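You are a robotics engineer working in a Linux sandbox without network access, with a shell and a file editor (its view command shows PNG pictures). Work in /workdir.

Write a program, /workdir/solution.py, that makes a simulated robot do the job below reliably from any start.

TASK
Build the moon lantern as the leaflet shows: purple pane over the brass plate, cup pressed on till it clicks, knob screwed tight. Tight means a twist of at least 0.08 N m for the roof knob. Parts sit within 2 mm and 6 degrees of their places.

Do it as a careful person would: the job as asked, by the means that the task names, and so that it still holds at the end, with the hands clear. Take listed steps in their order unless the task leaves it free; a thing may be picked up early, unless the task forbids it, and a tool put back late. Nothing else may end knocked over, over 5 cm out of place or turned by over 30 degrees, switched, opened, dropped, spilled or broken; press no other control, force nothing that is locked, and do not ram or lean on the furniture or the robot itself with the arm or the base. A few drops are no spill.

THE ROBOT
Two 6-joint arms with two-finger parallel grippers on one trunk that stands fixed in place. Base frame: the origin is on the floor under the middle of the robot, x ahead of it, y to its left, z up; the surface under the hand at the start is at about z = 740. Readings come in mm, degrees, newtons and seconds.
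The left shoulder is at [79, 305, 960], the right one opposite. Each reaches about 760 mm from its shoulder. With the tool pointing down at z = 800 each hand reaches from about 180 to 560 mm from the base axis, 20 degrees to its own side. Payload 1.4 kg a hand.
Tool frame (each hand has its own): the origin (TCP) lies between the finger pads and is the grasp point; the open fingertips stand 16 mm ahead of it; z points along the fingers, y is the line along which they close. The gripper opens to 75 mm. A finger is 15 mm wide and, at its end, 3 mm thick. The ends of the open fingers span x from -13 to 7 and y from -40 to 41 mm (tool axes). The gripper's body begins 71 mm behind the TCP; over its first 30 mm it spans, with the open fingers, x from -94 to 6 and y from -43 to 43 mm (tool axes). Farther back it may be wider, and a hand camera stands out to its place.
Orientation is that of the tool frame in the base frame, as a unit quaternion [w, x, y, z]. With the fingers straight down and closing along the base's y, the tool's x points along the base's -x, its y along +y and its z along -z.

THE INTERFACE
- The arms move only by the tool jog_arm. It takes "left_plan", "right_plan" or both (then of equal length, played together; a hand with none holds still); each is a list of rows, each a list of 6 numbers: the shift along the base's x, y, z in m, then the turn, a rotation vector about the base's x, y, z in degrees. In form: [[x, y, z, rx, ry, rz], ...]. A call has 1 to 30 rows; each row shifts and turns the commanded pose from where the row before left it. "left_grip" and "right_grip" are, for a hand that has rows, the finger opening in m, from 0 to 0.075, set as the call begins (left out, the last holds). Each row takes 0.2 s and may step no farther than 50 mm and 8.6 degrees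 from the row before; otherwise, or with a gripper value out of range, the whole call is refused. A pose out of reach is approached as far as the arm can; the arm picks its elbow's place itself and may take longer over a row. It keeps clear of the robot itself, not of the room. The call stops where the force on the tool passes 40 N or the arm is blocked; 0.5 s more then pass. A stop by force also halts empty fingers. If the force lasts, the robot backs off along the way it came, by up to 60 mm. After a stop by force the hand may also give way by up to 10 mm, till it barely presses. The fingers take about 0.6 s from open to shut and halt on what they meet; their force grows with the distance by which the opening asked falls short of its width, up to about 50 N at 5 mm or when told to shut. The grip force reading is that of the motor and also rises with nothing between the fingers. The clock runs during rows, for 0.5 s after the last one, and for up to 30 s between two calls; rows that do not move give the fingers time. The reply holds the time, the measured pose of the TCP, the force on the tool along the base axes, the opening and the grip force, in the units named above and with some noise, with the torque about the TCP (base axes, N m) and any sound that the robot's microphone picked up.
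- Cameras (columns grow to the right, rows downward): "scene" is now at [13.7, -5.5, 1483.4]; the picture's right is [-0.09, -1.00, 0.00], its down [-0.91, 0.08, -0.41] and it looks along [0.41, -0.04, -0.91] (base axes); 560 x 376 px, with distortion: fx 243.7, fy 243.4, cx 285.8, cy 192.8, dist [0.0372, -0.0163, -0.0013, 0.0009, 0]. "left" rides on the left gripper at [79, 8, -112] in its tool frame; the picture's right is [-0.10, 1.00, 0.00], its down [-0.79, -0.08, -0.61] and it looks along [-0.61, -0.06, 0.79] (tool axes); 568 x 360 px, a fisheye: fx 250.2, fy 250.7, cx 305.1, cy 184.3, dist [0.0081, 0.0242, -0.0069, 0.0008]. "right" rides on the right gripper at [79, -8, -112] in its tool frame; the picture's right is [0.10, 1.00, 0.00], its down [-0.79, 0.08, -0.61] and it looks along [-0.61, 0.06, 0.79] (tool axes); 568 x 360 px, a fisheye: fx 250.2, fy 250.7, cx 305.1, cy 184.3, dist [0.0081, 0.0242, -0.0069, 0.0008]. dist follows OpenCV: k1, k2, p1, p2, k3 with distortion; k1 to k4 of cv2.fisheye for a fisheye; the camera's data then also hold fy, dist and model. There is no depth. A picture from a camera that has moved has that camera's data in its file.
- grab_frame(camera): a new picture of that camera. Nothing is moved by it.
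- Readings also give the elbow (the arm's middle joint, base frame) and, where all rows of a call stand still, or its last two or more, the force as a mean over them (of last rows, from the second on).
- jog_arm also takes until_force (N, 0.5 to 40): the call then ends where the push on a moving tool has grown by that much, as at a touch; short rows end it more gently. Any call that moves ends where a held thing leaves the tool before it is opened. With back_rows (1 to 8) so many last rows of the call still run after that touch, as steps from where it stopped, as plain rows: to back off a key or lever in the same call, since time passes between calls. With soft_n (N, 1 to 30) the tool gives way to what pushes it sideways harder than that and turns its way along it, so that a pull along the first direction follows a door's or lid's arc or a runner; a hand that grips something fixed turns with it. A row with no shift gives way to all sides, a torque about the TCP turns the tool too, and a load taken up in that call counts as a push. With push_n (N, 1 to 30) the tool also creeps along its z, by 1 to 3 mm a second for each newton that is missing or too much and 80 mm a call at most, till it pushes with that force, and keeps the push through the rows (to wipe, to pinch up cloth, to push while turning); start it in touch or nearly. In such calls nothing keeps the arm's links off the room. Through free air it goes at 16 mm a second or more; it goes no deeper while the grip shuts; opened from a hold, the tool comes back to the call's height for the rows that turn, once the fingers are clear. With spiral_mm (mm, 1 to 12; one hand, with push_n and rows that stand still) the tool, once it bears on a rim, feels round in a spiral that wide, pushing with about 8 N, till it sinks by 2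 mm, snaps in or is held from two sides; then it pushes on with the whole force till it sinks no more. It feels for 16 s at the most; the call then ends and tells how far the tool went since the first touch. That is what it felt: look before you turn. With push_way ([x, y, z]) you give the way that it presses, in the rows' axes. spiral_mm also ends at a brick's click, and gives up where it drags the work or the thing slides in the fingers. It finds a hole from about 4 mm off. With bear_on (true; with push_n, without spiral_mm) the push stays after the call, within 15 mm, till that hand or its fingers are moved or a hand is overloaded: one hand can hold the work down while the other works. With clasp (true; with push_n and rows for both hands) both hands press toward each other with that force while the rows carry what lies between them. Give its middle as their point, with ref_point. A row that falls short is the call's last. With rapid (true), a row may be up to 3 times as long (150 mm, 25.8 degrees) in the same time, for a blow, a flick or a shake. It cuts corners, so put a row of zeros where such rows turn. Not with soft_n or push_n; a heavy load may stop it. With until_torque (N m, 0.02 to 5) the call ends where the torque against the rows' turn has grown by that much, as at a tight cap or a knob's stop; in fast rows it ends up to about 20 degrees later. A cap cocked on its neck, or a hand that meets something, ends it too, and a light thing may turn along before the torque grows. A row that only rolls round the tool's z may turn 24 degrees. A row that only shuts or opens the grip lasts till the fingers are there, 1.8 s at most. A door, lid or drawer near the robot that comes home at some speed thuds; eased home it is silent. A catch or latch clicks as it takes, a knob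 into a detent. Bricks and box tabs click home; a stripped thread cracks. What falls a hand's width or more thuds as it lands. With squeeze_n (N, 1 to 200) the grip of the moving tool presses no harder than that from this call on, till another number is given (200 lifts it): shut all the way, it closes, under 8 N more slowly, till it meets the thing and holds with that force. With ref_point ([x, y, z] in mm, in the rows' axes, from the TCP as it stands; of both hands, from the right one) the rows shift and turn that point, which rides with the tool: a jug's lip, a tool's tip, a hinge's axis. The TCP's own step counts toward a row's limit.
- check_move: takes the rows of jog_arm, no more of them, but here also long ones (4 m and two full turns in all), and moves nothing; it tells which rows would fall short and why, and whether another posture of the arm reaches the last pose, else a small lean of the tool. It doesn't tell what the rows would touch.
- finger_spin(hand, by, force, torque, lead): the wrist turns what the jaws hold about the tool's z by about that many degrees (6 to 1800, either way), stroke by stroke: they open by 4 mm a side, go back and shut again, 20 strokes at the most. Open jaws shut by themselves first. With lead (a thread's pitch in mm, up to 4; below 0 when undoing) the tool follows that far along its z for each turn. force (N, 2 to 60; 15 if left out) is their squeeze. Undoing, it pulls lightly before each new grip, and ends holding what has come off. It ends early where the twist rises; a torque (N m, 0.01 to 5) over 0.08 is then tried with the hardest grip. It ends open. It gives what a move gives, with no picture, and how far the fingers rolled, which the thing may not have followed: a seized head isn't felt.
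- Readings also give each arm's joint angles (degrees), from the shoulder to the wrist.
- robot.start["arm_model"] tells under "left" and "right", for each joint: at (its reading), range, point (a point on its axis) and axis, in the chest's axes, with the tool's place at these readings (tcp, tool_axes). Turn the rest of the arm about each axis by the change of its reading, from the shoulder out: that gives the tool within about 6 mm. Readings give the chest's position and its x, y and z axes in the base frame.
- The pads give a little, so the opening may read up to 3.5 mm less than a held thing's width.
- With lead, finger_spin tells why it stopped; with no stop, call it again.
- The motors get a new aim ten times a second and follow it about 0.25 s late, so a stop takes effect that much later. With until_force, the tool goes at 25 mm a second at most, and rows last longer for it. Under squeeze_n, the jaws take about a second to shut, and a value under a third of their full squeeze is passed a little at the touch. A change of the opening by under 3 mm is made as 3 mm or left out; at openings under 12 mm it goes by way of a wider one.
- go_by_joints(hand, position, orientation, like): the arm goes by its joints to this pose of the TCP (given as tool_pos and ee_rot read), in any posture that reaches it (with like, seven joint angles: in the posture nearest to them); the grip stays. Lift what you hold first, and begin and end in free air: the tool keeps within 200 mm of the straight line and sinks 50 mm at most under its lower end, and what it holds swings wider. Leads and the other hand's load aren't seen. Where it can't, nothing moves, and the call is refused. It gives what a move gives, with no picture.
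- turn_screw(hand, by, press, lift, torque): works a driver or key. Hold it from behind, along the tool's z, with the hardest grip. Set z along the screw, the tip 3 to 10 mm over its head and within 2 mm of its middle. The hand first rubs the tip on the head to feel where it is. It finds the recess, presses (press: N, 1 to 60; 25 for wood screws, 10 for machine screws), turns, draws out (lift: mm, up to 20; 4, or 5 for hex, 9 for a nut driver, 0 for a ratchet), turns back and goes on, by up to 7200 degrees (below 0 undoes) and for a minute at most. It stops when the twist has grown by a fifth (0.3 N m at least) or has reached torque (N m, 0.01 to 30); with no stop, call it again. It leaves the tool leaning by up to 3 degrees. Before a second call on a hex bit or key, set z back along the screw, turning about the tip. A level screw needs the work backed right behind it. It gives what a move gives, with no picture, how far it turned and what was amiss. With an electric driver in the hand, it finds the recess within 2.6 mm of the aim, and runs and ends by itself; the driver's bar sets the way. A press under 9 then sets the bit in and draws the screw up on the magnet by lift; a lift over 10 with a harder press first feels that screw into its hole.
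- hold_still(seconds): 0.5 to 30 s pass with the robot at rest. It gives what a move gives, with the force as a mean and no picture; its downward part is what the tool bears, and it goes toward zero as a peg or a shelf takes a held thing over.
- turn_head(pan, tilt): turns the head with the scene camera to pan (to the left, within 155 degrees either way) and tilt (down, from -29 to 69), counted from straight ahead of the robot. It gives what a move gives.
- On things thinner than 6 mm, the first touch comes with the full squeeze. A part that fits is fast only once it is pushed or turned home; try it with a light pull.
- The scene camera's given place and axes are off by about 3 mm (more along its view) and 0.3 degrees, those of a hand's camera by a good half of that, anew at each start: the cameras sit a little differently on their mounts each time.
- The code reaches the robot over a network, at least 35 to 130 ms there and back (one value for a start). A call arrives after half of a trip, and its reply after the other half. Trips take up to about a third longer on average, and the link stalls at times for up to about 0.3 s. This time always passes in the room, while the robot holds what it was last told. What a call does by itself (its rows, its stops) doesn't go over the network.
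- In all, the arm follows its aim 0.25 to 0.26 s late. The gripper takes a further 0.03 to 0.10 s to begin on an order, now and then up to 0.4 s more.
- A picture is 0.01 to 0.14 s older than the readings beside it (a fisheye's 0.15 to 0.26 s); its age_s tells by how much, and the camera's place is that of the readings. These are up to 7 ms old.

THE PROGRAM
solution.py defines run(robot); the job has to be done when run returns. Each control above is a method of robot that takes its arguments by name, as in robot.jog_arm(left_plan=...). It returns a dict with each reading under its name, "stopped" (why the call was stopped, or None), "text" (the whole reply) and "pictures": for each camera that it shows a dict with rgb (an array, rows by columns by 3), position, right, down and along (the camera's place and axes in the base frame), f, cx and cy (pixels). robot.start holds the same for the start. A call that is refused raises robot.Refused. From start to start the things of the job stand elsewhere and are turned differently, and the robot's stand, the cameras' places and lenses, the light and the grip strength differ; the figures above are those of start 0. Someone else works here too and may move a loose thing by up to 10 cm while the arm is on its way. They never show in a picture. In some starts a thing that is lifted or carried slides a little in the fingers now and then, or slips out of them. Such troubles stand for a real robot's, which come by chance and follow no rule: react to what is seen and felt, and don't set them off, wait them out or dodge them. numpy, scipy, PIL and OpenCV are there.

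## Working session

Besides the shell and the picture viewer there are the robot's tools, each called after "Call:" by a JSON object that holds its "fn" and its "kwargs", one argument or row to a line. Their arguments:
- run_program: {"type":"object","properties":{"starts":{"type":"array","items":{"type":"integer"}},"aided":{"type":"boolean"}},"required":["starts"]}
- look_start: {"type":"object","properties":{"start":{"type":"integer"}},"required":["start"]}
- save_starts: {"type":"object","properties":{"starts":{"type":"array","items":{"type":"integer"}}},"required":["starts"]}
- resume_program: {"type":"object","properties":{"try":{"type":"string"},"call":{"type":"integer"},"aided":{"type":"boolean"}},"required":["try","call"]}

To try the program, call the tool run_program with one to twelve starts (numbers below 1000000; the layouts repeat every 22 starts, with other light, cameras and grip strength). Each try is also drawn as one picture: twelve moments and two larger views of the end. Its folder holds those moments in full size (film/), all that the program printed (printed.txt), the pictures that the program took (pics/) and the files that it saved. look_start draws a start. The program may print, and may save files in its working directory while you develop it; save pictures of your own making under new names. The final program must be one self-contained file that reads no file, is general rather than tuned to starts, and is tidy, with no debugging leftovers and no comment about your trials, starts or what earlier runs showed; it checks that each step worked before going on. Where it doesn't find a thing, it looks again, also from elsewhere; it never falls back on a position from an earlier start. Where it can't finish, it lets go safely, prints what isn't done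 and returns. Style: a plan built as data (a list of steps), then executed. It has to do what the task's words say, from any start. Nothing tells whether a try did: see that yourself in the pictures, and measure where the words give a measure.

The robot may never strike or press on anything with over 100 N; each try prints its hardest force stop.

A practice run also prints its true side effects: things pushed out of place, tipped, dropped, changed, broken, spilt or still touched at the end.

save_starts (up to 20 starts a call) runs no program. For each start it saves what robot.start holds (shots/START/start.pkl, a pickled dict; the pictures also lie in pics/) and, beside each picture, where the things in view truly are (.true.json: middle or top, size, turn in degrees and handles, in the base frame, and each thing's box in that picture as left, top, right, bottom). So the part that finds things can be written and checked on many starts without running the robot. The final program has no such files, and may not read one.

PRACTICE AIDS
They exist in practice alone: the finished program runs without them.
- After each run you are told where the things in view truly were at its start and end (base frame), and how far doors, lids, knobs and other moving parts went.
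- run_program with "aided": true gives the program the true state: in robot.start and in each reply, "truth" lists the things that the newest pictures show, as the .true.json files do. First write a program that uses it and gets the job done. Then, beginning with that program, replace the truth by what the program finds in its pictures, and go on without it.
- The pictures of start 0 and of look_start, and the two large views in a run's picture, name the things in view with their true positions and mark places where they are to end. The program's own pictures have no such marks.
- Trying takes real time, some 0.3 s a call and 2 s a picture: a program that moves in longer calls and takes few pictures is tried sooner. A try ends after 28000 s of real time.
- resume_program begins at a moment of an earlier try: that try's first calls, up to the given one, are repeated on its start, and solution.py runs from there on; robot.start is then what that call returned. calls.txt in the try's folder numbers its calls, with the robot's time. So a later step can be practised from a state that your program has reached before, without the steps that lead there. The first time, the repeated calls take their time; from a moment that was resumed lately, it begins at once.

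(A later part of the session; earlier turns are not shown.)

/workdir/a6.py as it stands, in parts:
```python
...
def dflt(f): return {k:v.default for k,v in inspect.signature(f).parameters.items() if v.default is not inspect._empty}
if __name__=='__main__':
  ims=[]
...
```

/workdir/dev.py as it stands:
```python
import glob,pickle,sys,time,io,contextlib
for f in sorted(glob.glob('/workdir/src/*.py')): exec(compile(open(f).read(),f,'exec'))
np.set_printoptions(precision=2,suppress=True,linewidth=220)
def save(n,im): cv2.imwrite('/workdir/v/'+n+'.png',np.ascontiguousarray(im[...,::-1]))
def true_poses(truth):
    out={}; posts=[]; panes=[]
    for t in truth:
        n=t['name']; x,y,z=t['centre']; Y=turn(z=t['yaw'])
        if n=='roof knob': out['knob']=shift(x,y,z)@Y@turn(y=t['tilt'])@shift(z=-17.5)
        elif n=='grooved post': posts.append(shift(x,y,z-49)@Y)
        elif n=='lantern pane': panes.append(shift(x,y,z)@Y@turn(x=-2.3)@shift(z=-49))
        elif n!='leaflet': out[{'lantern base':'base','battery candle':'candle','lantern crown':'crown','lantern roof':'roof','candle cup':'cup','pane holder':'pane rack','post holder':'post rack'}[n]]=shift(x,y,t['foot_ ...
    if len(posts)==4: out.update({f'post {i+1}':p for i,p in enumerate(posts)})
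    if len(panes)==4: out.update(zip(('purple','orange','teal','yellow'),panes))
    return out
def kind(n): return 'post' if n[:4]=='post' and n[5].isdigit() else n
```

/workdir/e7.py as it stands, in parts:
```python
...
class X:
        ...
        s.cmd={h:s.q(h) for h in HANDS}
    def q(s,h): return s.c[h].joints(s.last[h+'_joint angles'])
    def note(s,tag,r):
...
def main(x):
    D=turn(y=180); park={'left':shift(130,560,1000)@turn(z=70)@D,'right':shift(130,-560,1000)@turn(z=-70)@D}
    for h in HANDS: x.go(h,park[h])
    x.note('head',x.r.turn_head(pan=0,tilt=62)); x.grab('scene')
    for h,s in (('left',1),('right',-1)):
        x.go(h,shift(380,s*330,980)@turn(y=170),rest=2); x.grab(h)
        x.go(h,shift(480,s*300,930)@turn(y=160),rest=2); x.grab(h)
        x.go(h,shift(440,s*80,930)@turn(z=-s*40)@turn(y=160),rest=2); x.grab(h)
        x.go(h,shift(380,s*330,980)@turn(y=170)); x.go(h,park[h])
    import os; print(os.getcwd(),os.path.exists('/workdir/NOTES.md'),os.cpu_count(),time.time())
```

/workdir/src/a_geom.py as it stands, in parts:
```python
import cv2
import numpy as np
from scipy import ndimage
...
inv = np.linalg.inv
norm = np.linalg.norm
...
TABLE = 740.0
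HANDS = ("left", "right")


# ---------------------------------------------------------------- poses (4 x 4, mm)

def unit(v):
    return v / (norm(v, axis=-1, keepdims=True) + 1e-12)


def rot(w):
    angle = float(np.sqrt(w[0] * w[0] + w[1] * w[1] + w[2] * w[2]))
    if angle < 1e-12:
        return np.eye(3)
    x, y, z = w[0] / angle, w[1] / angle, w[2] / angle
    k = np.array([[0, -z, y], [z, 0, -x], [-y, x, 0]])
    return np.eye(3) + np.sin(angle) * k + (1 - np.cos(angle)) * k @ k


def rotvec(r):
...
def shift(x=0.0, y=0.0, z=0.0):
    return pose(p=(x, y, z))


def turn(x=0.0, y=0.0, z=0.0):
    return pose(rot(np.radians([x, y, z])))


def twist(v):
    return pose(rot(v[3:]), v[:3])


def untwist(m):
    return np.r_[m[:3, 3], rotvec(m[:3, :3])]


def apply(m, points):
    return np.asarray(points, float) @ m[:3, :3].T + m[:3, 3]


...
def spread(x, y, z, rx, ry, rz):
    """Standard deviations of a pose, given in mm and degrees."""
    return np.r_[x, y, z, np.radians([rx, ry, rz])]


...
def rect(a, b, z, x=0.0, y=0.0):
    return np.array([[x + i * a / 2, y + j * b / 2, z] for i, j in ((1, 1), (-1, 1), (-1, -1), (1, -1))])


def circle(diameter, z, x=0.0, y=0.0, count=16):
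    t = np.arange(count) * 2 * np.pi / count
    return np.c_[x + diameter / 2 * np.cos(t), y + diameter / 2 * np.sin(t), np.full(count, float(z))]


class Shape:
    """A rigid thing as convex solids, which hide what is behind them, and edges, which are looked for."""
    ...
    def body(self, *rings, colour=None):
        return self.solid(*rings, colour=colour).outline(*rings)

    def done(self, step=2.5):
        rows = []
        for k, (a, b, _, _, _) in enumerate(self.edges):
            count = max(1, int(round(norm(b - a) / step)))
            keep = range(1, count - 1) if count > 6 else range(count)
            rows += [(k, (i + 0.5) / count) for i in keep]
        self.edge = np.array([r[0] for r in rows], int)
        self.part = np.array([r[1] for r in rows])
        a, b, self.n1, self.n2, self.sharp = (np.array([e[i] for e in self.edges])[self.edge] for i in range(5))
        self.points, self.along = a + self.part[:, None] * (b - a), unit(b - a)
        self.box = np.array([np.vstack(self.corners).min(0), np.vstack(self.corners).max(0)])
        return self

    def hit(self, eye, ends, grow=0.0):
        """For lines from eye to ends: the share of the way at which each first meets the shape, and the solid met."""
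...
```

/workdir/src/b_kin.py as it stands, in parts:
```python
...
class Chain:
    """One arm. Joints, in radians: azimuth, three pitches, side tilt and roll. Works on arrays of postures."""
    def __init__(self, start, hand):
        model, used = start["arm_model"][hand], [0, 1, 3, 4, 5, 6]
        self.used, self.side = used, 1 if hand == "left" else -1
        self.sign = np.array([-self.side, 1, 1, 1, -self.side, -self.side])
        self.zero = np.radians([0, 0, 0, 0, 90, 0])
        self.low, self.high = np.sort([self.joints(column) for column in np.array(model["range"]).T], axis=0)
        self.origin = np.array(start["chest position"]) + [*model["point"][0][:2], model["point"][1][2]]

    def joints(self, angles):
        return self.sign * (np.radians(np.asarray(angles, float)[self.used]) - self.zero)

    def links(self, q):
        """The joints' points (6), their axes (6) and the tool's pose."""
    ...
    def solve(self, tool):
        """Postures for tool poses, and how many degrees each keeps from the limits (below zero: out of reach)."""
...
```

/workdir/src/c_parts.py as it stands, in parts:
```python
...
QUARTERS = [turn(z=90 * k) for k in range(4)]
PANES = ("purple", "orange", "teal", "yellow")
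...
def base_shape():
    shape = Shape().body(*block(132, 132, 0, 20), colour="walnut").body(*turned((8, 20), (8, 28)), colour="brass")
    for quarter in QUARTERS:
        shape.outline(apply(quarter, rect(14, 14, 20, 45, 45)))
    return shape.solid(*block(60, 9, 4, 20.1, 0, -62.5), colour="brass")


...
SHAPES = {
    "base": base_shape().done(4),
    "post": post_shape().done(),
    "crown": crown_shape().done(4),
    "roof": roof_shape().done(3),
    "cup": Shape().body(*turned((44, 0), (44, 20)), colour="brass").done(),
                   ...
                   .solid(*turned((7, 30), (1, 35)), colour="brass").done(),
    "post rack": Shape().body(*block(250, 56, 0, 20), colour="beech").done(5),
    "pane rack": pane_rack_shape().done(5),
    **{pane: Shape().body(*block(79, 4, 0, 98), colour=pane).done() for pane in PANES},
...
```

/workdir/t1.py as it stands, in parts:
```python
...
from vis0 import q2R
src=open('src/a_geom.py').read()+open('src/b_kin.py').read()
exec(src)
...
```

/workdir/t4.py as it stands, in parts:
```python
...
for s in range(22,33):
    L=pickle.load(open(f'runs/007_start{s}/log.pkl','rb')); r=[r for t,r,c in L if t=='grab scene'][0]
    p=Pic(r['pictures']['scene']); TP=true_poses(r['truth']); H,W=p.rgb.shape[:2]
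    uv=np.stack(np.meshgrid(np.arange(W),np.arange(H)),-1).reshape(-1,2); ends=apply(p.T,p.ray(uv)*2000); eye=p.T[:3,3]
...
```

View /workdir/v/a.png

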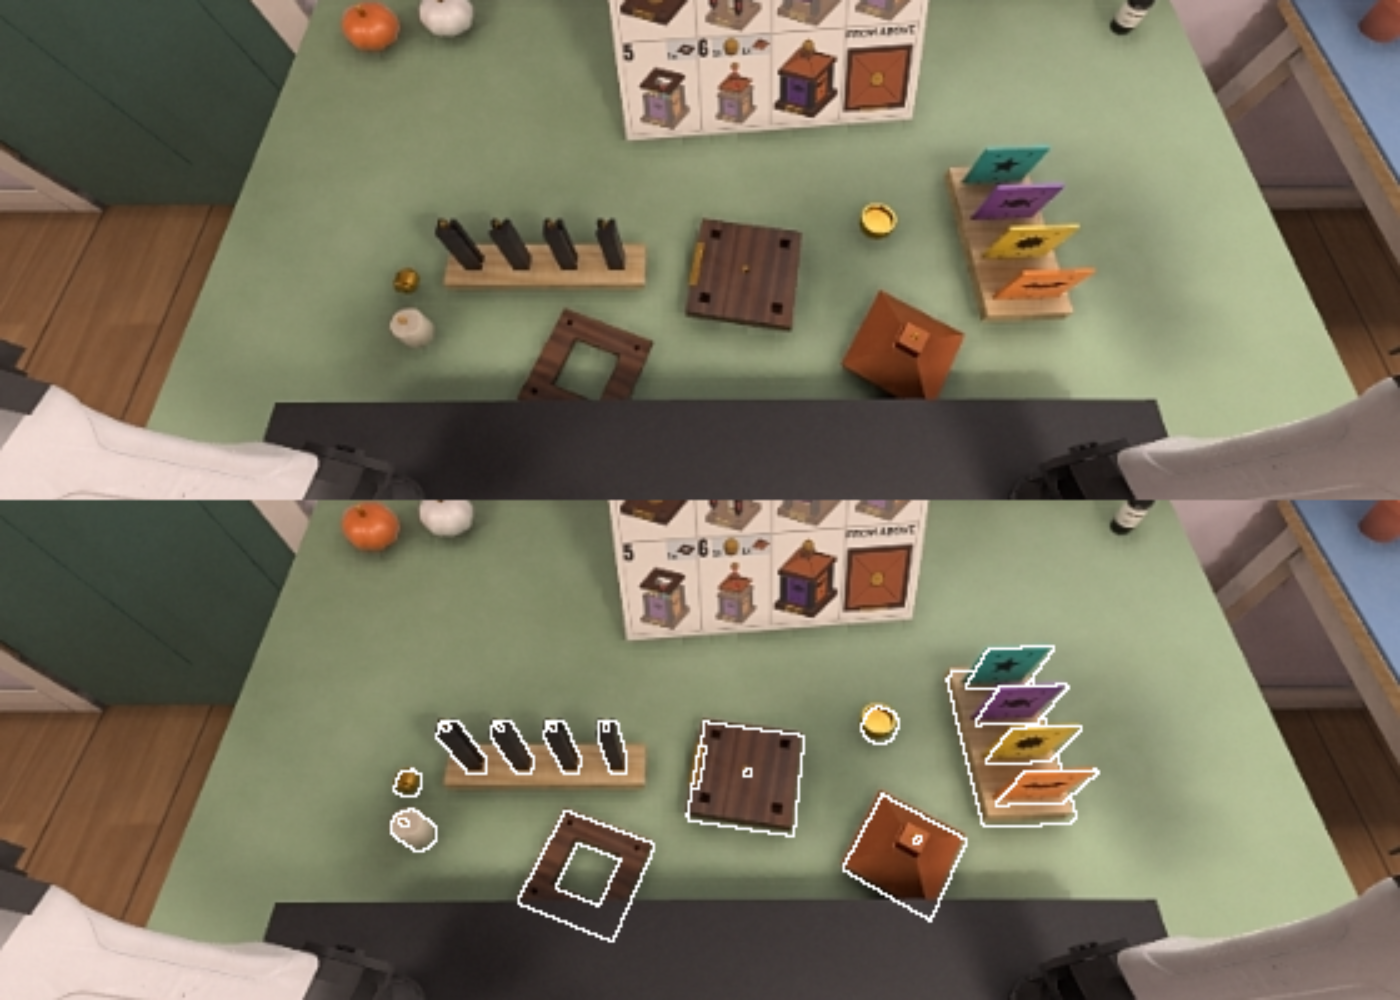

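```bash
cd /workdir; python - <<'EOF'
s=open('src/a_geom.py').read()
s=s.replace('''def apply(m, points):''','''def cross_matrix(v):
    return np.array([[0, -v[2], v[1]], [v[2], 0, -v[0]], [-v[1], v[0], 0]])


def adjoint(m):
    """Carries a twist from the frame m into the frame that m is given in."""
    a = np.zeros((6, 6))
    a[:3, :3] = a[3:, 3:] = m[:3, :3]
    a[:3, 3:] = cross_matrix(m[:3, 3]) @ m[:3, :3]
    return a


def apply(m, points):''')
s=s.replace('''    x, y, z = w[0] / angle, w[1] / angle, w[2] / angle
    k = np.array([[0, -z, y], [z, 0, -x], [-y, x, 0]])
''','''    k = cross_matrix(w) / angle
''')
s=s.replace('''        self.box = np.array([np.vstack(self.corners).min(0), np.vstack(self.corners).max(0)])
''','''        self.box = np.array([np.vstack(self.corners).min(0), np.vstack(self.corners).max(0)])
        self.middle, self.radius = self.box.mean(0), norm(self.box[1] - self.box[0]) / 2
        self.colours = np.array([list(COLOURS).index(s[3]) if s[3] else -1 for s in self.solids] + [-1])
''')
s=s.replace('''HANDS = ("left", "right")
''','''HANDS = ("left", "right")

# Ranges of hue, saturation and brightness, once the picture is balanced so that the table has TABLE_COLOUR.
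TABLE_COLOUR = np.float32([0.55, 0.69, 0.56])
COLOURS = {
    "table": ((88, 150), (0.10, 0.40), (0.20, 9)),
    "walnut": ((-15, 42), (0.15, 0.55), (0.10, 0.56)),
    "beech": ((26, 60), (0.18, 0.52), (0.42, 9)),
    "copper": ((8, 33), (0.46, 9), (0.15, 9)),
    "brass": ((33, 62), (0.46, 9), (0.12, 9)),
    "white": ((-90, 88), (-1, 0.22), (0.45, 9)),
    "black": ((-999, 999), (-1, 0.28), (-1, 0.33)),
    "purple": ((-115, -55), (0.22, 9), (0.12, 9)),
    "orange": ((14, 36), (0.55, 9), (0.25, 9)),
    "teal": ((158, 195), (0.38, 9), (0.15, 9)),
    "yellow": ((40, 62), (0.50, 9), (0.25, 9)),
}
''')
s=s.replace('''import cv2
import numpy as np''','''import os

os.environ.setdefault("OPENBLAS_NUM_THREADS", "1")

import cv2
import numpy as np''')
open('src/a_geom.py','w').write(s)
s=open('src/c_parts.py').read()
s=s.replace('''    return shape.solid(*block(60, 9, 4, 20.1, 0, -62.5), colour="brass")''','''    return shape''')
s+='''
RACK_OF_POSTS = [shift(60 * i - 90, 0, 20) @ QUARTERS[i % 2] for i in range(4)]
RACK_OF_PANES = [shift(0, 56 * i - 84, 8) for i in range(4)]
POSTS = ("post 1", "post 2", "post 3", "post 4")
PLATE = np.array([[x, -62.5, 20.0] for x in range(-24, 25, 4)])


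def kind(name):
    return "post" if name in POSTS else "pane" if name in PANES else name


def shape_of(name):
    return SHAPES["post" if name in POSTS else name]


# ---------------------------------------------------------------- the robot's own shapes

def finger_shape(side):
    sections = ((-63, -58, 25), (-50, -50, 25.5), (-7, -21, 8.5), (16, -4, 3))
    rings = [rect(6 - back, thick, z, (6 + back) / 2, side * thick / 2) for z, back, thick in sections]
    return Shape().body(*rings[:2]).body(*rings[1:3]).body(*rings[2:]).done(6)


def palm_shape():
    shape = Shape()
    for x in (-69, -19):
        shape.body(*block(50, 86, -101, -64, x), rect(50, 86, -63, x))
    shape.body(*[circle(76, z, -44, 0, 8) for z in (-200, -150, -101)])
    return shape.body(*block(76, 16, -128, -108, 28)).done(12)


FINGERS = [(side, finger_shape(side)) for side in (1, -1)]
PALM = palm_shape()
CAMERA = Shape().body(*block(32, 32, -28, 4)).done(10)
LINK = Shape().body(*block(90, 90, -45, 300)).done(60)
STAND = Shape().body(*block(400, 820, 860, 922, -34)).done(200)
'''
open('src/c_parts.py','w').write(s)
EOF
cat > src/d_picture.py <<'EOF'


# ---------------------------------------------------------------- pictures

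TURNS = 8


class Picture:
    """One picture with its lens, and maps of where it shows each colour and edges of each direction."""

    def __init__(self, camera, data):
        self.camera, self.rgb = camera, np.asarray(data["rgb"])
        self.focal = np.array([data["f"], data.get("fy", data["f"])])
        self.centre = np.array([data["cx"], data["cy"]])
        self.lens, self.fisheye = np.asarray(data["dist"], float), data["model"] == "fisheye"
        left, _, right = np.linalg.svd(np.array([data["right"], data["down"], data["along"]]).T)
        self.told = pose(left @ right, data["position"])
        self.size = np.array(self.rgb.shape[1::-1])
        self.light = ((np.arange(256) / 255) ** 2.2).astype(np.float32)[self.rgb]
        self.maps = {}

    def project(self, points):
        k = self.lens
        if self.fisheye:
            radius = np.hypot(points[..., 0], points[..., 1]) + 1e-9
            angle = np.arctan2(radius, points[..., 2])
            a2 = angle * angle
            scale = angle * (1 + a2 * (k[0] + a2 * (k[1] + a2 * (k[2] + a2 * k[3])))) / radius
            return points[..., :2] * scale[..., None] * self.focal + self.centre
        x, y = (np.clip(points[..., i] / np.maximum(points[..., 2], 1), -2, 2) for i in (0, 1))
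        r2 = x * x + y * y
        scale = 1 + r2 * (k[0] + r2 * (k[1] + r2 * k[4]))
        return np.stack([x * scale + 2 * k[2] * x * y + k[3] * (r2 + 2 * x * x),
                         y * scale + k[2] * (r2 + 2 * y * y) + 2 * k[3] * x * y], -1) * self.focal + self.centre

    def shows(self, points):
        pixels = self.project(points)
        ahead = unit(points)[..., 2] > 0.45
        return ahead & (pixels > 4).all(-1) & (pixels < self.size - 5).all(-1)

    def sample(self, image, pixels):
        pixels = pixels.astype(np.float32)
        return cv2.remap(image, pixels[..., 0], pixels[..., 1], cv2.INTER_LINEAR)

    def table_colour(self, eye, known=None):
        """The commonest tint where the table must be, or the known one if too little of it is in view."""
        x, y = np.meshgrid(np.arange(340, 700, 6.0), np.arange(-450, 550, 6.0))
        points = apply(inv(eye), np.stack([x, y, 0 * x + TABLE], -1))
        shown = self.shows(points)
        values = self.sample(self.rgb, self.project(points))[shown].astype(np.float32) / 255
        values = values[(values[:, 1] > 0.25) & (values[:, 1] > 1.03 * values[:, [0, 2]].max(1))]
        if known is not None and len(values) < 1500 or not len(values):
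            return TABLE_COLOUR if known is None else known
        return np.median(values, 0)

    def classify(self, table):
        hsv = cv2.cvtColor(self.rgb * (TABLE_COLOUR / table / 255).astype(np.float32), cv2.COLOR_RGB2HSV)
        channels = ((hsv[..., 0] + 130) % 360 - 130, hsv[..., 1].copy(), hsv[..., 2].copy())
        self.colour = np.zeros((len(COLOURS) + 1,) + self.rgb.shape[:2], np.float32)
        for image, ranges in zip(self.colour, COLOURS.values()):
            depth = [np.minimum(c - low, high - c) / soft for c, (low, high), soft in zip(channels, ranges, (7, 0.1, 0.1))]
            np.clip(np.minimum(np.minimum(depth[0], depth[1]), depth[2]) + 0.5, 0, 1, out=image)

    def stack(self, blur):
        """The colour maps followed by the edge maps, blurred and flattened."""
        if not self.maps:
            smooth = cv2.GaussianBlur(self.rgb.astype(np.float32), (0, 0), 0.7)
            gx, gy = (cv2.Sobel(smooth, -1, *order, scale=1 / 8) for order in ((1, 0), (0, 1)))
            total = np.ones((1, 3), np.float32)
            xx, yy, xy = (cv2.transform(a * b, total) for a, b in ((gx, gx), (gy, gy), (gx, gy)))
            same, differ = (xx - yy) / (xx + yy + 60), 2 * xy / (xx + yy + 60)
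            angles = np.arange(TURNS, dtype=np.float32) * np.float32(2 * np.pi / TURNS)
            self.maps[0] = [*self.colour] + [same * np.cos(a) + differ * np.sin(a) for a in angles]
        if blur not in self.maps:
            self.maps[blur] = np.array([cv2.GaussianBlur(m, (0, 0), blur) for m in self.maps[0]]).ravel()
        return self.maps[blur]

    def flat_index(self, channel, pixels):
        column = np.clip(np.rint(pixels[..., 0]).astype(int), 0, self.size[0] - 1)
        row = np.clip(np.rint(pixels[..., 1]).astype(int), 0, self.size[1] - 1)
        return (channel * self.size[1] + row) * self.size[0] + column

    def edges_near(self, pixels, normals, reach):
        """Along each normal: the offset of the likeliest edge, and its contrast (zero where there is none)."""
        offsets = np.arange(-reach - 1.5, reach + 1.51, 0.5)
        line = pixels[:, None] + offsets[None, :, None] * normals[:, None]
        aside = normals[:, None, ::-1] * [0.8, -0.8]
        profile = sum(self.sample(self.light, line + k * aside) for k in (-1, 0, 1)) / 3
        slope = norm(profile[:, 2:] - profile[:, :-2], axis=2) / np.sqrt(profile.mean((1, 2)) + 0.01)[:, None]
        before, here, after, offsets = slope[:, :-2], slope[:, 1:-1], slope[:, 2:], offsets[2:-2]
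        merit = (here >= before) * (here >= after) * here / (here + 0.12) * np.exp(-0.5 * (offsets / reach) ** 2)
        best, rows = merit.argmax(1), np.arange(len(pixels))
        a, b, c = before[rows, best], here[rows, best], after[rows, best]
        offset = offsets[best] + 0.25 * np.clip((a - c) / np.minimum(a - 2 * b + c, -1e-9), -1, 1)
        return offset, b * (merit[rows, best] > 0)


def hidden(eye, points, bodies):
    """Which of the points lie behind one of the bodies, each given as pose, shape and margin."""
    behind = np.zeros(len(points), bool)
    way = unit(points - eye)
    for place, shape, margin in bodies:
        to = apply(place, shape.middle) - eye
        near = np.flatnonzero(~behind & (to @ to - np.maximum(way @ to, 0) ** 2 < (shape.radius + margin) ** 2))
        if len(near):
            back = inv(place)
            behind[near] = shape.hit(apply(back, eye), apply(back, points[near]), margin)[0] < 1
    return behind


class Outline:
    """The points on a thing's edges that a camera should see, with the colour due on either side of each."""

    def __init__(self, picture, shape, seen_from, bodies):
        eye = inv(seen_from)[:3, 3]
        view = eye - shape.points
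        one, other = (shape.n1 * view).sum(1), (shape.n2 * view).sum(1)
        keep = np.flatnonzero(np.where(shape.sharp, (one > 0) | (other > 0), one * other < 0))
        keep = keep[shape.hit(eye, shape.points[keep], -0.15)[0] > 1]
        self.whole = len(keep)
        keep = keep[picture.shows(apply(seen_from, shape.points[keep]))]
        keep = keep[~hidden(np.zeros(3), apply(seen_from, shape.points[keep]), bodies)]
        points, along, view = shape.points[keep], shape.along[keep], view[keep]
        across = unit(np.cross(view, along)) * (norm(view, axis=1) / picture.focal[0])[:, None]
        pixels = picture.project(apply(seen_from, points))
        ahead = picture.project(apply(seen_from, points + along)) - pixels
        normals = unit(ahead)[:, ::-1] * [1, -1]
        normals *= np.sign(((picture.project(apply(seen_from, points + across)) - pixels) * normals).sum(1))[:, None]
        solid = shape.hit(eye, np.vstack([points + k * across for k in (0.4, -0.4, 1.6, -1.6)]))[1].reshape(4, -1)
        rim = (solid[:2] < 0).any(0)
        gaps = pixels[None] - pixels[:, None]
        crowded = ((np.abs((gaps * normals[:, None]).sum(2)) < 2.2) & (np.abs(normals @ normals.T) > 0.8)
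                   & (np.abs((gaps * unit(ahead)[:, None]).sum(2)) < np.maximum(2.5, 2.5 * norm(ahead, axis=1))[:, None])
                   & (norm(np.cross(points[None] - points[:, None], along[:, None]), axis=2) > 1.5)).any(1)
        use = (rim | ~crowded) & (norm(ahead, axis=1) * norm(view, axis=1) > 0.15 * picture.focal[0])
        self.share = len(keep) / max(self.whole, 1)
        self.points, self.normals, self.rim = points[use], normals[use], rim[use]
        self.sides = shape.colours[solid[2:, use]]
        self.pixel_mm = norm(view[use], axis=1) / picture.focal[0]

    def pixels(self, picture, seen_from):
        """Where the points fall, and how that changes with a twist of the thing."""
        points = apply(seen_from, self.points)
        pixels = picture.project(points)
        rate = np.stack([(picture.project(points + 0.01 * axis) - pixels) / 0.01 for axis in seen_from[:3, :3].T], -1)
        return pixels, np.concatenate([rate, np.cross(self.points[:, None], rate)], -1)

    def probes(self, pixels):
        """Places, maps and weights whose weighted sum is high where the thing is: its edges, and its colour inside only."""
        angle = np.arctan2(self.normals[:, 1], self.normals[:, 0])
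        edge = len(COLOURS) + 1 + np.rint(angle / np.pi * TURNS).astype(int) % TURNS
        own = np.where(self.sides < 0, self.sides[::-1], self.sides)
        weight = np.where(self.sides < 0, -0.5, 0.5 + 0.3 * self.rim) * (own >= 0)
        return (np.stack([pixels, pixels + 1.6 * self.normals, pixels - 1.6 * self.normals], 1),
                np.c_[edge, own.T % (len(COLOURS) + 1)], np.c_[0.5 + 0.5 * self.rim, weight.T])
EOF
cat > src/e_belief.py <<'EOF'


# ---------------------------------------------------------------- what is where

ARM_ERRORS = {  # standard deviations; all but the last two blocks are joint errors in degrees
    "offset": [2.5] * 6, "gain": [0.6] * 6, "backlash": [0.08] * 6, "flex": [0.5] * 3, "drift": [0.25] * 6,
    "jitter": [0.10, 0.07, 0.08, 0.15, 0.15, 0.15], "origin": [1.5] * 3, "mount": [1.5, 1.5, 1.5, 0.2, 0.2, 0.2],
}
BACKLASH = np.radians([0.2, 0.05, 0.05, 0.2, 0.2, 0.2])
MID_POSTURE = np.radians([0, 40, 80, 50, 0, 0])
NAMES = ("pane rack", "post rack", "roof", "base", "crown", "cup", "candle", "knob") + POSTS + PANES
ON_TABLE = spread(0, 0, 0.15, 0.05, 0.05, 0)


class Belief:
    """A Kalman filter over the arms' errors, the cameras' errors and the poses of all things."""

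    def __init__(self, arms):
        self.arms, self.block, sizes = arms, {}, []
        blocks = [((hand, key), size) for hand in HANDS for key, size in ARM_ERRORS.items()]
        for key, size in blocks + [("scene", [3, 3, 4, 0.3, 0.3, 0.3])] + [(name, [0] * 6) for name in NAMES]:
            self.block[key] = slice(len(sizes), len(sizes) + len(size))
            sizes += list(size if key[1] == "origin" else spread(*size) if key[1] == "mount" or key == "scene"
                          else np.radians(size))
        self.sizes = np.array(sizes, float)
        self.x, self.cov = np.zeros(len(sizes)), np.diag(self.sizes ** 2)
        self.local, self.holder, self.parent = {}, {}, {}
        self.head = None

    # ---- arms and cameras

    def joint_errors(self, hand, q, slack):
        """The matrix that turns the state into the differences between true and read joint angles."""
        points, axes, _ = self.arms[hand].chain.links(q)
        rows = np.zeros((6, len(self.x)))
        for key, factor in (("offset", 1), ("gain", q - MID_POSTURE), ("backlash", slack), ("drift", 1), ("jitter", 1)):
            rows[:, self.block[hand, key]] = np.eye(6) * factor
        rows[1:4, self.block[hand, "flex"]] = np.diag(np.cross(axes[1], points[1:4] - points[4])[:, 2] / 400)
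        return rows

    def tool(self, hand, q=None, slack=None, rate=False):
        """The true pose of a tool; with rate, also how it twists with the state."""
        arm = self.arms[hand]
        q, slack = arm.q if q is None else q, arm.slack if slack is None else slack
        errors = self.joint_errors(hand, q, slack)
        points, axes, tool = arm.chain.links(q - BACKLASH * slack + errors @ self.x)
        tool[:3, 3] += self.x[self.block[hand, "origin"]]
        if not rate:
            return tool
        change = np.vstack([np.cross(points, axes).T, axes.T]) @ errors
        change[:3, self.block[hand, "origin"]] = np.eye(3)
        return tool, change

    def reading_for(self, hand, tool):
        """The joint readings at which the tool truly has this pose, backlash aside."""
        true, _ = self.arms[hand].chain.solve(shift(*-self.x[self.block[hand, "origin"]]) @ tool)
        errors = self.joint_errors(hand, true - self.x[self.block[hand, "offset"]], np.zeros(6))
        errors[:, self.block[hand, "jitter"]] = 0
        return true - errors @ self.x

    def arm_moved(self, hand, by):
        """Errors that belong to one posture fade as the arm leaves it."""
        for key, kept in (("drift", np.exp(-norm(by) / 0.8)), ("jitter", 0.7 * np.exp(-norm(by) / 0.02))):
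            block = self.block[hand, key]
            self.x[block] *= kept
            self.cov[block] *= kept
            self.cov[:, block] *= kept
            self.cov[block, block] += np.diag(self.sizes[block] ** 2 * (1 - kept ** 2))

    def frame(self, key, local, hand):
        """The pose of something fixed to a hand or to the room, and how it twists with the state."""
        place, change = self.tool(hand, rate=True) if hand else (np.eye(4), np.zeros((6, len(self.x))))
        place = place @ local @ twist(self.x[self.block[key]])
        change[:, self.block[key]] += adjoint(place)
        return place, change

    def camera(self, name):
        if name == "scene":
            return self.frame("scene", self.head, None)
        return self.frame((name, "mount"), self.arms[name].mount, name)

    # ---- things

    def thing(self, name):
        return self.frame(name, self.local[name], self.holder.get(name))

    def pose(self, name):
        hand = self.holder.get(name)
        return (self.tool(hand) if hand else np.eye(4)) @ self.local[name] @ twist(self.x[self.block[name]])

    def family(self, name):
        return [name] + [n for child in NAMES if self.parent.get(child) == name for n in self.family(child)]

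    def root(self, name):
        return self.root(self.parent[name]) if name in self.parent else name

    def assign(self, name, local, change, noise):
        """Gives a thing a new pose, whose error is change times the state's error, plus noise."""
        block = self.block[name]
        self.local[name], self.x[block] = local, 0
        rows = change @ self.cov
        own = rows @ change.T + noise
        self.cov[block], self.cov[:, block] = rows, rows.T
        self.cov[block, block] = own

    @staticmethod
    def noise(place, sizes, about):
        carry = adjoint(inv(place) @ about) * sizes
        return carry @ carry.T

    def put(self, name, place, sizes):
        """A thing stands alone on the table."""
        self.holder.pop(name, None)
        self.parent.pop(name, None)
        about = shift(*apply(place, shape_of(name).middle)[:2], TABLE)
        self.assign(name, place, np.zeros((6, len(self.x))), self.noise(place, sizes + ON_TABLE, about))

    def join(self, name, parent, offset, sizes):
        """A thing sits in another one."""
        self.holder.pop(name, None)
        self.parent[name] = parent
        place, change = self.thing(parent)
        self.assign(name, place @ offset, adjoint(inv(place @ offset)) @ change, np.diag(sizes ** 2))

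    def take(self, name, hand, grasp):
        """The fingers close: they centre and square the thing, and leave the rest of its pose as it was."""
        (place, change), (tool, tool_change) = self.thing(name), self.tool(hand, rate=True)
        free = np.array([1, 0, 1, 0, 1, 0])
        local = inv(grasp @ twist(free * untwist(inv(grasp) @ inv(place) @ tool)))
        change = adjoint(inv(local)) @ (free[:, None] * (adjoint(inv(tool)) @ (change - tool_change)))
        self.assign(name, local, change, self.noise(local, spread(0.7, 0.2, 0.7, 0.4, 1.0, 0.4), np.eye(4)))
        self.parent.pop(name, None)
        self.holder[name] = hand

    def loosen(self, name, sizes):
        """A thing, and all that sits in it, may have moved: on the table, or in the fingers."""
        hand = self.holder.get(name)
        about = self.tool(hand) if hand else shift(*apply(self.pose(name), shape_of(name).middle)[:2], TABLE)
        if name in self.parent:
            about = self.pose(name)
        carry = np.zeros((len(self.x), 6))
        for member in self.family(name):
            carry[self.block[member]] = adjoint(inv(self.pose(member)) @ about) * sizes
        self.cov += carry @ carry.T

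    def copy(self):
        return self.x.copy(), self.cov.copy(), dict(self.local), dict(self.holder), dict(self.parent)

    def restore(self, saved):
        self.x, self.cov, self.local, self.holder, self.parent = (part.copy() for part in saved)

    def hand_bodies(self, hand, tool=None):
        arm = self.arms[hand]
        tool = self.tool(hand) if tool is None else tool
        return [(tool @ shift(y=side * arm.width / 2), shape) for side, shape in FINGERS] + [(tool, PALM)]

    def arm_bodies(self, hand):
        arm = self.arms[hand]
        points, axes, _ = arm.chain.links(arm.q)
        bodies = self.hand_bodies(hand) + [(self.tool(hand) @ arm.mount, CAMERA)]
        for start, end in (points[1:3], points[2:4]):
            way = unit(end - start)
            bodies.append((pose(np.c_[np.cross(axes[1], way), axes[1], way], start), LINK))
        return bodies


# ---------------------------------------------------------------- fitting things to pictures

class Sight:
    """Fits the belief to one picture."""

    def __init__(self, belief, picture):
        self.belief, self.picture = belief, picture
        self.random = np.random.default_rng(0)

    def relative(self, names):
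        """Each thing's pose as the camera sees it, and how these twist with the state."""
        eye, eye_change = self.belief.camera(self.picture.camera)
        things = [self.belief.thing(name) for name in names]
        return ([inv(eye) @ place for place, _ in things],
                np.vstack([adjoint(inv(place)) @ (change - eye_change) for place, change in things]))

    def robot_bodies(self):
        bodies = [(np.eye(4), STAND, 6.0)]
        for hand in HANDS:
            own = hand == self.picture.camera
            bodies += [(p, s, 2.0 if own else 6.0) for p, s in (self.belief.hand_bodies if own else self.belief.arm_bodies)(hand)]
        return bodies

    def outlines(self, names):
        belief = self.belief
        back = inv(belief.camera(self.picture.camera)[0])
        places = {name: back @ belief.pose(name) for name in belief.local}
        robot = [(back @ place, shape, margin) for place, shape, margin in self.robot_bodies()]
        outlines = {}
        for name in names:
            shape = shape_of(name)
            if self.picture.shows(apply(places[name], shape.points[::7])).any():
                others = [(place, shape_of(n), -0.3 if belief.root(n) == belief.root(name) else 1.0)
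                          for n, place in places.items() if n != name]
                outline = Outline(self.picture, shape, places[name], robot + others)
                if outline.rim.sum() >= 8:
                    outlines[name] = outline
        return outlines

    def search(self, outlines):
        """Tries poses as widely as they are in doubt, and moves the belief to the one that matches best."""
        belief, picture = self.belief, self.picture
        places, change = self.relative(list(outlines))
        values, vectors = np.linalg.eigh(change @ belief.cov @ change.T)
        vectors, sizes = vectors[:, values > 1e-10], np.sqrt(values[values > 1e-10])
        probes, moves = [], []
        for k, (outline, place) in enumerate(zip(outlines.values(), places)):
            pixels, rate = outline.pixels(picture, place)
            probes.append(outline.probes(pixels))
            moves.append(rate @ (vectors * sizes)[6 * k:6 * k + 6])
        chosen = self.random.permutation(sum(map(len, moves)))[:160]
        spots, channels, weights = (np.concatenate(column)[chosen] for column in zip(*probes))
        moves = np.concatenate(moves)[chosen]
        _, reach, modes = np.linalg.svd(moves.reshape(2 * len(chosen), -1), full_matrices=False)
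        reach /= np.sqrt(len(chosen))
        modes, reach = modes[reach > 0.4][:7], reach[reach > 0.4][:7]
        if not len(reach):
            return
        moves = (moves @ modes.T).reshape(-1, len(reach))
        stages = ((2.5, int(np.clip(40 * reach[0] ** 2, 300, 2500)), 9.0), (2.5, 300, 3.0), (2.5, 200, 1.5),
                  (0.8, 300, 1.2), (0.8, 200, 0.6))
        best = np.zeros((1, len(reach)))
        for blur, count, step in stages[0 if reach[0] > 1.5 else 3:]:
            width = np.minimum(1.2, step / reach) if step < 9 else 1.2
            trials = best[self.random.integers(len(best), size=count)] + width * self.random.normal(size=(count, len(reach)))
            trials = np.vstack([best, trials])
            at = spots + (trials @ moves.T).reshape(len(trials), -1, 1, 2)
            score = (picture.stack(blur)[picture.flat_index(channels, at)] * weights).sum((1, 2)) / len(chosen)
            best = trials[np.argsort(0.004 * (trials ** 2).sum(1) - score)[:8]]
        belief.x += belief.cov @ change.T @ (vectors / sizes) @ (modes.T @ best[0])

    def measure(self, outline, place, reach):
        """The normal equations that the edges near an outline give for a twist of the thing, and how well it matches."""
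        pixels, rate = outline.pixels(self.picture, place)
        offset, contrast = self.picture.edges_near(pixels, outline.normals, reach)
        rows = (rate * outline.normals[..., None]).sum(1)
        sigma = np.hypot(0.3, 0.2 / outline.pixel_mm)
        clear = contrast ** 2 / (contrast ** 2 + 0.04 ** 2)
        weight = clear * (0.5 + 0.5 * outline.rim) / (1 + (offset / (sigma * max(1, reach / 1.5))) ** 2) ** 1.5
        weight *= min(1, 40 / len(pixels)) / sigma ** 2
        spots, channels, signs = outline.probes(pixels)
        tint = self.picture.colour.ravel()[self.picture.flat_index(channels[:, 1:], spots[:, 1:])]
        inside = signs[:, 1:] > 0
        met = clear * np.exp(-0.5 * (offset / (2.2 * sigma)) ** 2)
        match = np.sqrt(np.average(met, weights=0.15 + outline.rim) * min(1, 0.15 + tint[inside].sum() / max(inside.sum(), 1)))
        return rows.T @ (rows * weight[:, None]), rows.T @ (weight * offset), match

    def fit(self, names, least=0.6):
        """Fits the things together and keeps what the well matched ones tell. Gives each seen thing's match."""
        belief, before = self.belief, self.belief.x.copy()
        outlines = self.outlines(names)
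        if outlines:
            self.search(outlines)
            outlines = self.outlines(names)
        if not outlines:
            belief.x = before
            return {}
        size = 6 * len(outlines)
        for reach in (3, 2, 1.5, 1.5, 1.5):
            places, change = self.relative(list(outlines))
            information, pull, matches = np.zeros((size, size)), np.zeros(size), {}
            for k, (name, outline) in enumerate(outlines.items()):
                block = slice(6 * k, 6 * k + 6)
                normal, gradient, matches[name] = self.measure(outline, places[k], reach)
                if matches[name] > (least if reach < 2 else least / 2):
                    information[block, block], pull[block] = normal, gradient
            gain = belief.cov @ change.T @ inv(np.eye(size) + information @ change @ belief.cov @ change.T)
            belief.x = before + gain @ (pull + information @ change @ (belief.x - before))
        belief.cov -= gain @ information @ change @ belief.cov
        belief.cov = (belief.cov + belief.cov.T) / 2
        self.shares = {name: outline.share for name, outline in outlines.items()}
        return matches

    # ---- finding things anew

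    def from_above(self, channel, height, skip=()):
        """A colour map laid flat at a height, on the table's grid, and where it is in plain view."""
        belief, picture = self.belief, self.picture
        eye = belief.camera(picture.camera)[0]
        points = np.dstack([*GRID, np.full(GRID[0].shape, TABLE + height)])
        seen = apply(inv(eye), points)
        cover = np.zeros(picture.rgb.shape[:2], np.uint8)
        bodies = [(belief.pose(n), shape_of(n)) for n in belief.local if n not in skip]
        for place, shape in bodies + [body[:2] for body in self.robot_bodies()]:
            corners = apply(inv(eye) @ place, shape.points)
            corners = corners[unit(corners)[:, 2] > 0.2]
            if len(corners) > 2:
                cv2.fillConvexPoly(cover, cv2.convexHull(np.rint(picture.project(corners)).astype(np.int32)), 255)
        pixels = picture.project(seen)
        plain = picture.shows(seen) & (picture.sample(cv2.dilate(cover, np.ones((3, 3))), pixels) == 0)
        return picture.sample(picture.colour[channel], pixels) * plain, plain

    def guesses(self, name, rests, near=None):
        """Lists of likely poses, one list for each place where the thing's colour lies amid bare table."""
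        shape, found = shape_of(name), []
        for rest, period in rests:
            height = apply(rest, np.vstack(shape.corners))[:, 2].max()
            height = height if height < 25 else 10 if name == "roof" else height / 2
            skip = self.belief.family(name)
            (own, plain), (table, _) = (self.from_above(c, height, skip) for c in (shape.colours[0], 0))
            if near is not None:
                own = own * (np.hypot(GRID[0] - near[0], GRID[1] - near[1]) < near[2] + shape.radius)
            half = int(shape.radius / CELL) + 5
            for yaw in np.arange(0, period, 30 if shape.radius < 40 else 10):
                place = turn(z=yaw) @ shift(*-apply(rest, shape.middle)[:2]) @ rest
                inner = np.zeros((2 * half + 1,) * 2, np.float32)
                for corners in shape.corners:
                    cells = np.rint(16 * (apply(place, corners)[:, :2] / CELL + half)).astype(np.int32)
                    cv2.fillConvexPoly(inner, cv2.convexHull(cells), 1, shift=4)
                ring = cv2.dilate(inner, np.ones((7, 7))) - cv2.dilate(inner, np.ones((3, 3)))
                inner, ring = inner / inner.sum(), ring / ring.sum()
                filled = cv2.filter2D(own, -1, inner - ring / 2)
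                score = np.maximum(filled, 0) * (0.2 + cv2.filter2D(table + np.float32(0.4) * ~plain, -1, ring))
                found.append((score, place))
        for _ in range(3):
            peaks = [(score.max(), np.unravel_index(score.argmax(), score.shape), place) for score, place in found]
            peaks.sort(key=lambda peak: -peak[0])
            if peaks[0][0] < 0.1:
                return
            yield [shift(GRID[0][cell], GRID[1][cell], TABLE) @ place for value, cell, place in peaks[:12]
                   if value > (0.6 if shape.radius < 40 else 0.85) * peaks[0][0]]
            cell = peaks[0][1]
            for score, _ in found:
                score[np.hypot(GRID[0] - GRID[0][cell], GRID[1] - GRID[1][cell]) < shape.radius] = 0

    def find(self, name, rests, contents=None, near=None):
        """Looks for a thing all over the table. What sits in it, given as poses in its frame, goes along."""
        belief, saved, best = self.belief, self.belief.copy(), (0.62, None)
        for places in self.guesses(name, rests, near):
            for place in places:
                belief.restore(saved)
                belief.put(name, place, spread(6, 6, 0, 0, 0, 12 if shape_of(name).radius < 40 else 5))
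                for part, (offset, sizes) in (contents or {}).items():
                    belief.join(part, name, offset, sizes)
                match = self.fit([name], 0.4).get(name, 0)
                if match > best[0]:
                    best = (match, belief.copy())
            if best[0] > 0.8:
                break
        belief.restore(best[1] or saved)
        return best[0] if best[1] else 0.0


CELL = 4.0
GRID = np.meshgrid(np.arange(100, 860, CELL), np.arange(-700, 760, CELL))
EOF
cat >> dev.py <<'EOF'
def q2R(q): return Rotation.from_quat([q[1],q[2],q[3],q[0]]).as_matrix()
def overlay(sight,names=None,s=2,matches={}):
    p=sight.picture; b=sight.belief; im=cv2.resize((255*(p.rgb/255.)**.75).astype(np.uint8),None,fx=s,fy=s,interpolation=cv2.INTER_CUBIC); back=inv(b.camera(p.camera)[0])
    for n,o in sight.outlines(names or list(b.local)).items():
        u=(p.project(apply(back@b.pose(n),o.points))+.5)*s-.5
        for q,r in zip(u,o.rim): cv2.circle(im,tuple(np.round(q*16).astype(int)),10,(255,0,255) if r else (0,255,255),-1,cv2.LINE_AA,4)
        if n in matches: cv2.putText(im,'%.2f'%matches[n],tuple(u[u[:,1].argmin()].astype(int)),0,.5,(255,255,0) if matches[n]>.6 else (255,0,0),1,cv2.LINE_AA)
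    return im
EOF
cat > t5.py <<'EOF'
from dev import *
class A:
    def __init__(s,st,h):
        s.h=h; s.chain=Chain(st,h); s.q=s.chain.joints(st[h+'_joint angles']); s.slack=np.zeros(6); s.width=75.
        s.mount=inv(s.chain.tool(s.q))@Picture(h,st['pictures'][h]).told
    def upd(s,r,b):
        q=s.chain.joints(r[s.h+'_joint angles']); d=q-s.q; s.slack=np.clip(s.slack+d/np.radians(.25),-1,1); s.q=q; s.width=r[s.h+'_width']; b.arm_moved(s.h,d)
UPR=np.eye(4); LY=shift(z=14)@turn(y=90)
RESTS={'pane rack':[(UPR,180)],'post rack':[(UPR,180)],'roof':[(UPR,90)],'base':[(UPR,90)],'crown':[(UPR,90)],'cup':[(UPR,1)],'candle':[(UPR,1)],'knob':[(LY,360)]}
def go(f,show=False):
    L=pickle.load(open(f,'rb')); arms={h:A(L[0][1],h) for h in HANDS}; b=Belief(arms); tab={}; ims=[]; TP={}
    for t,r,c in L: TP={**true_poses(r.get('truth',[])),**TP}
    for t,r,c in L[1:]:
        if t[:2]=='go': arms[t[3:]].upd(r,b)
        if t[:4]!='grab': continue
        cam=t[5:]; t0=time.process_time(); p=Picture(cam,r['pictures'][cam])
        if cam=='scene': b.head=p.told
        tab[cam]=p.table_colour(b.camera(cam)[0],tab.get(cam)); p.classify(tab[cam]); S=Sight(b,p); m={}
        if cam=='scene':
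            for n,rs in RESTS.items():
                con=None
                if n=='post rack': con={k:(o,spread(.3,.3,.1,.3,.3,1)) for k,o in zip(POSTS,RACK_OF_POSTS)}
                if n=='pane rack': con={k:(o,spread(1.5,1,.1,2.5,.1,.7)) for k,o in zip(PANES,RACK_OF_PANES)}
                m[n]=S.find(n,rs,con)
                if n=='pane rack' and m[n]:
                    R=b.pose(n); R=R if R[0,1]>0 else R@turn(z=180)
                    for k,o in zip(('orange','yellow','purple','teal'),RACK_OF_PANES): b.join(k,n,inv(b.pose(n))@R@o,spread(1.5,1,.1,2.5,.1,.7))
                if n=='post rack' and m[n]:
                    R=b.pose(n); R=R if R[1,0]<0 else R@turn(z=180)
                    for k,o in zip(POSTS,RACK_OF_POSTS): b.join(k,n,inv(b.pose(n))@R@o,spread(.3,.3,.1,.3,.3,1))
            m.update(S.fit([n for n in POSTS+PANES if n in b.local]))
        else: m=S.fit(list(b.local))
        print(cam,'%.1fs'%(time.process_time()-t0),' '.join('%s %.2f'%(n.replace('post ','p').replace('pane ','g')[:5],v) for n,v in m.items()))
        if show: ims.append(overlay(S,matches=m,s=1.4)[:500,:780])
    print('  err',{n:np.round(apply(b.pose(n),shape_of(n).middle)-apply(TP[n],shape_of(n).middle)).astype(int).tolist() for n in b.local if n in TP and n not in POSTS[1:]+PANES[1:]}, 'knob dir',np.degrees(np.arccos(b.pose('knob')[:3,2]@TP['knob'][:3,2])).round() if 'knob' in b.local else None)
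    if show: save('a',np.vstack([np.hstack(ims[i:i+2]) for i in(0,2,4)]))
    return b
if __name__=='__main__':
    for s in sys.argv[1:]: print(s); go(f'runs/007_start{s}/log.pkl',len(sys.argv)==2)
EOF
python t5.py 22
```

```text
22
scene 4.4s grack 0.82 prack 0.81 roof 0.92 base 0.84 crown 0.96 cup 0.92 candl 0.69 knob 0.95 p1 0.89 p2 0.95 p3 0.92 p4 0.91 purpl 0.64 orang 0.49 teal 0.57 yello 0.64
left 0.5s grack 0.33 prack 0.82 p1 0.96 p2 0.91 p3 0.92 p4 0.86 roof 0.73 base 0.72 crown 0.79 candl 0.41 knob 0.77
left 0.4s prack 0.91 p1 0.97 p2 0.95 p3 0.90 p4 0.88 base 0.67 candl 0.46 knob 0.69
left 0.4s grack 0.61 purpl 0.75 orang 0.29 teal 0.90 yello 0.75 prack 0.18 p3 0.30 p4 0.42 roof 0.57 base 0.62 cup 0.49 candl 0.56 knob 0.64
right 0.5s grack 0.95 purpl 0.79 teal 0.91 yello 0.87 prack 0.51 p3 0.51 p4 0.79 roof 0.30 base 0.75 crown 0.71 candl 0.27 knob 0.72
right 0.3s grack 0.61 teal 0.93 prack 0.46 roof 0.42 base 0.66 candl 0.28 knob 0.66
right 0.3s prack 0.74 p1 0.80 p2 0.86 p3 0.88 p4 0.87 base 0.77 crown 0.81 candl 0.41 knob 0.67
  err {'pane rack': [-1, 4, 0], 'purple': [-1, 4, 0], 'post rack': [-4, 11, 0], 'post 1': [-4, 10, 0], 'roof': [-6, 12, 0], 'base': [-6, 10, 0], 'crown': [-6, 11, 0], 'cup': [-8, 15, 0], 'candle': [285, -465, 0], 'knob': [-6, 10, 0]} knob dir 3.0
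```

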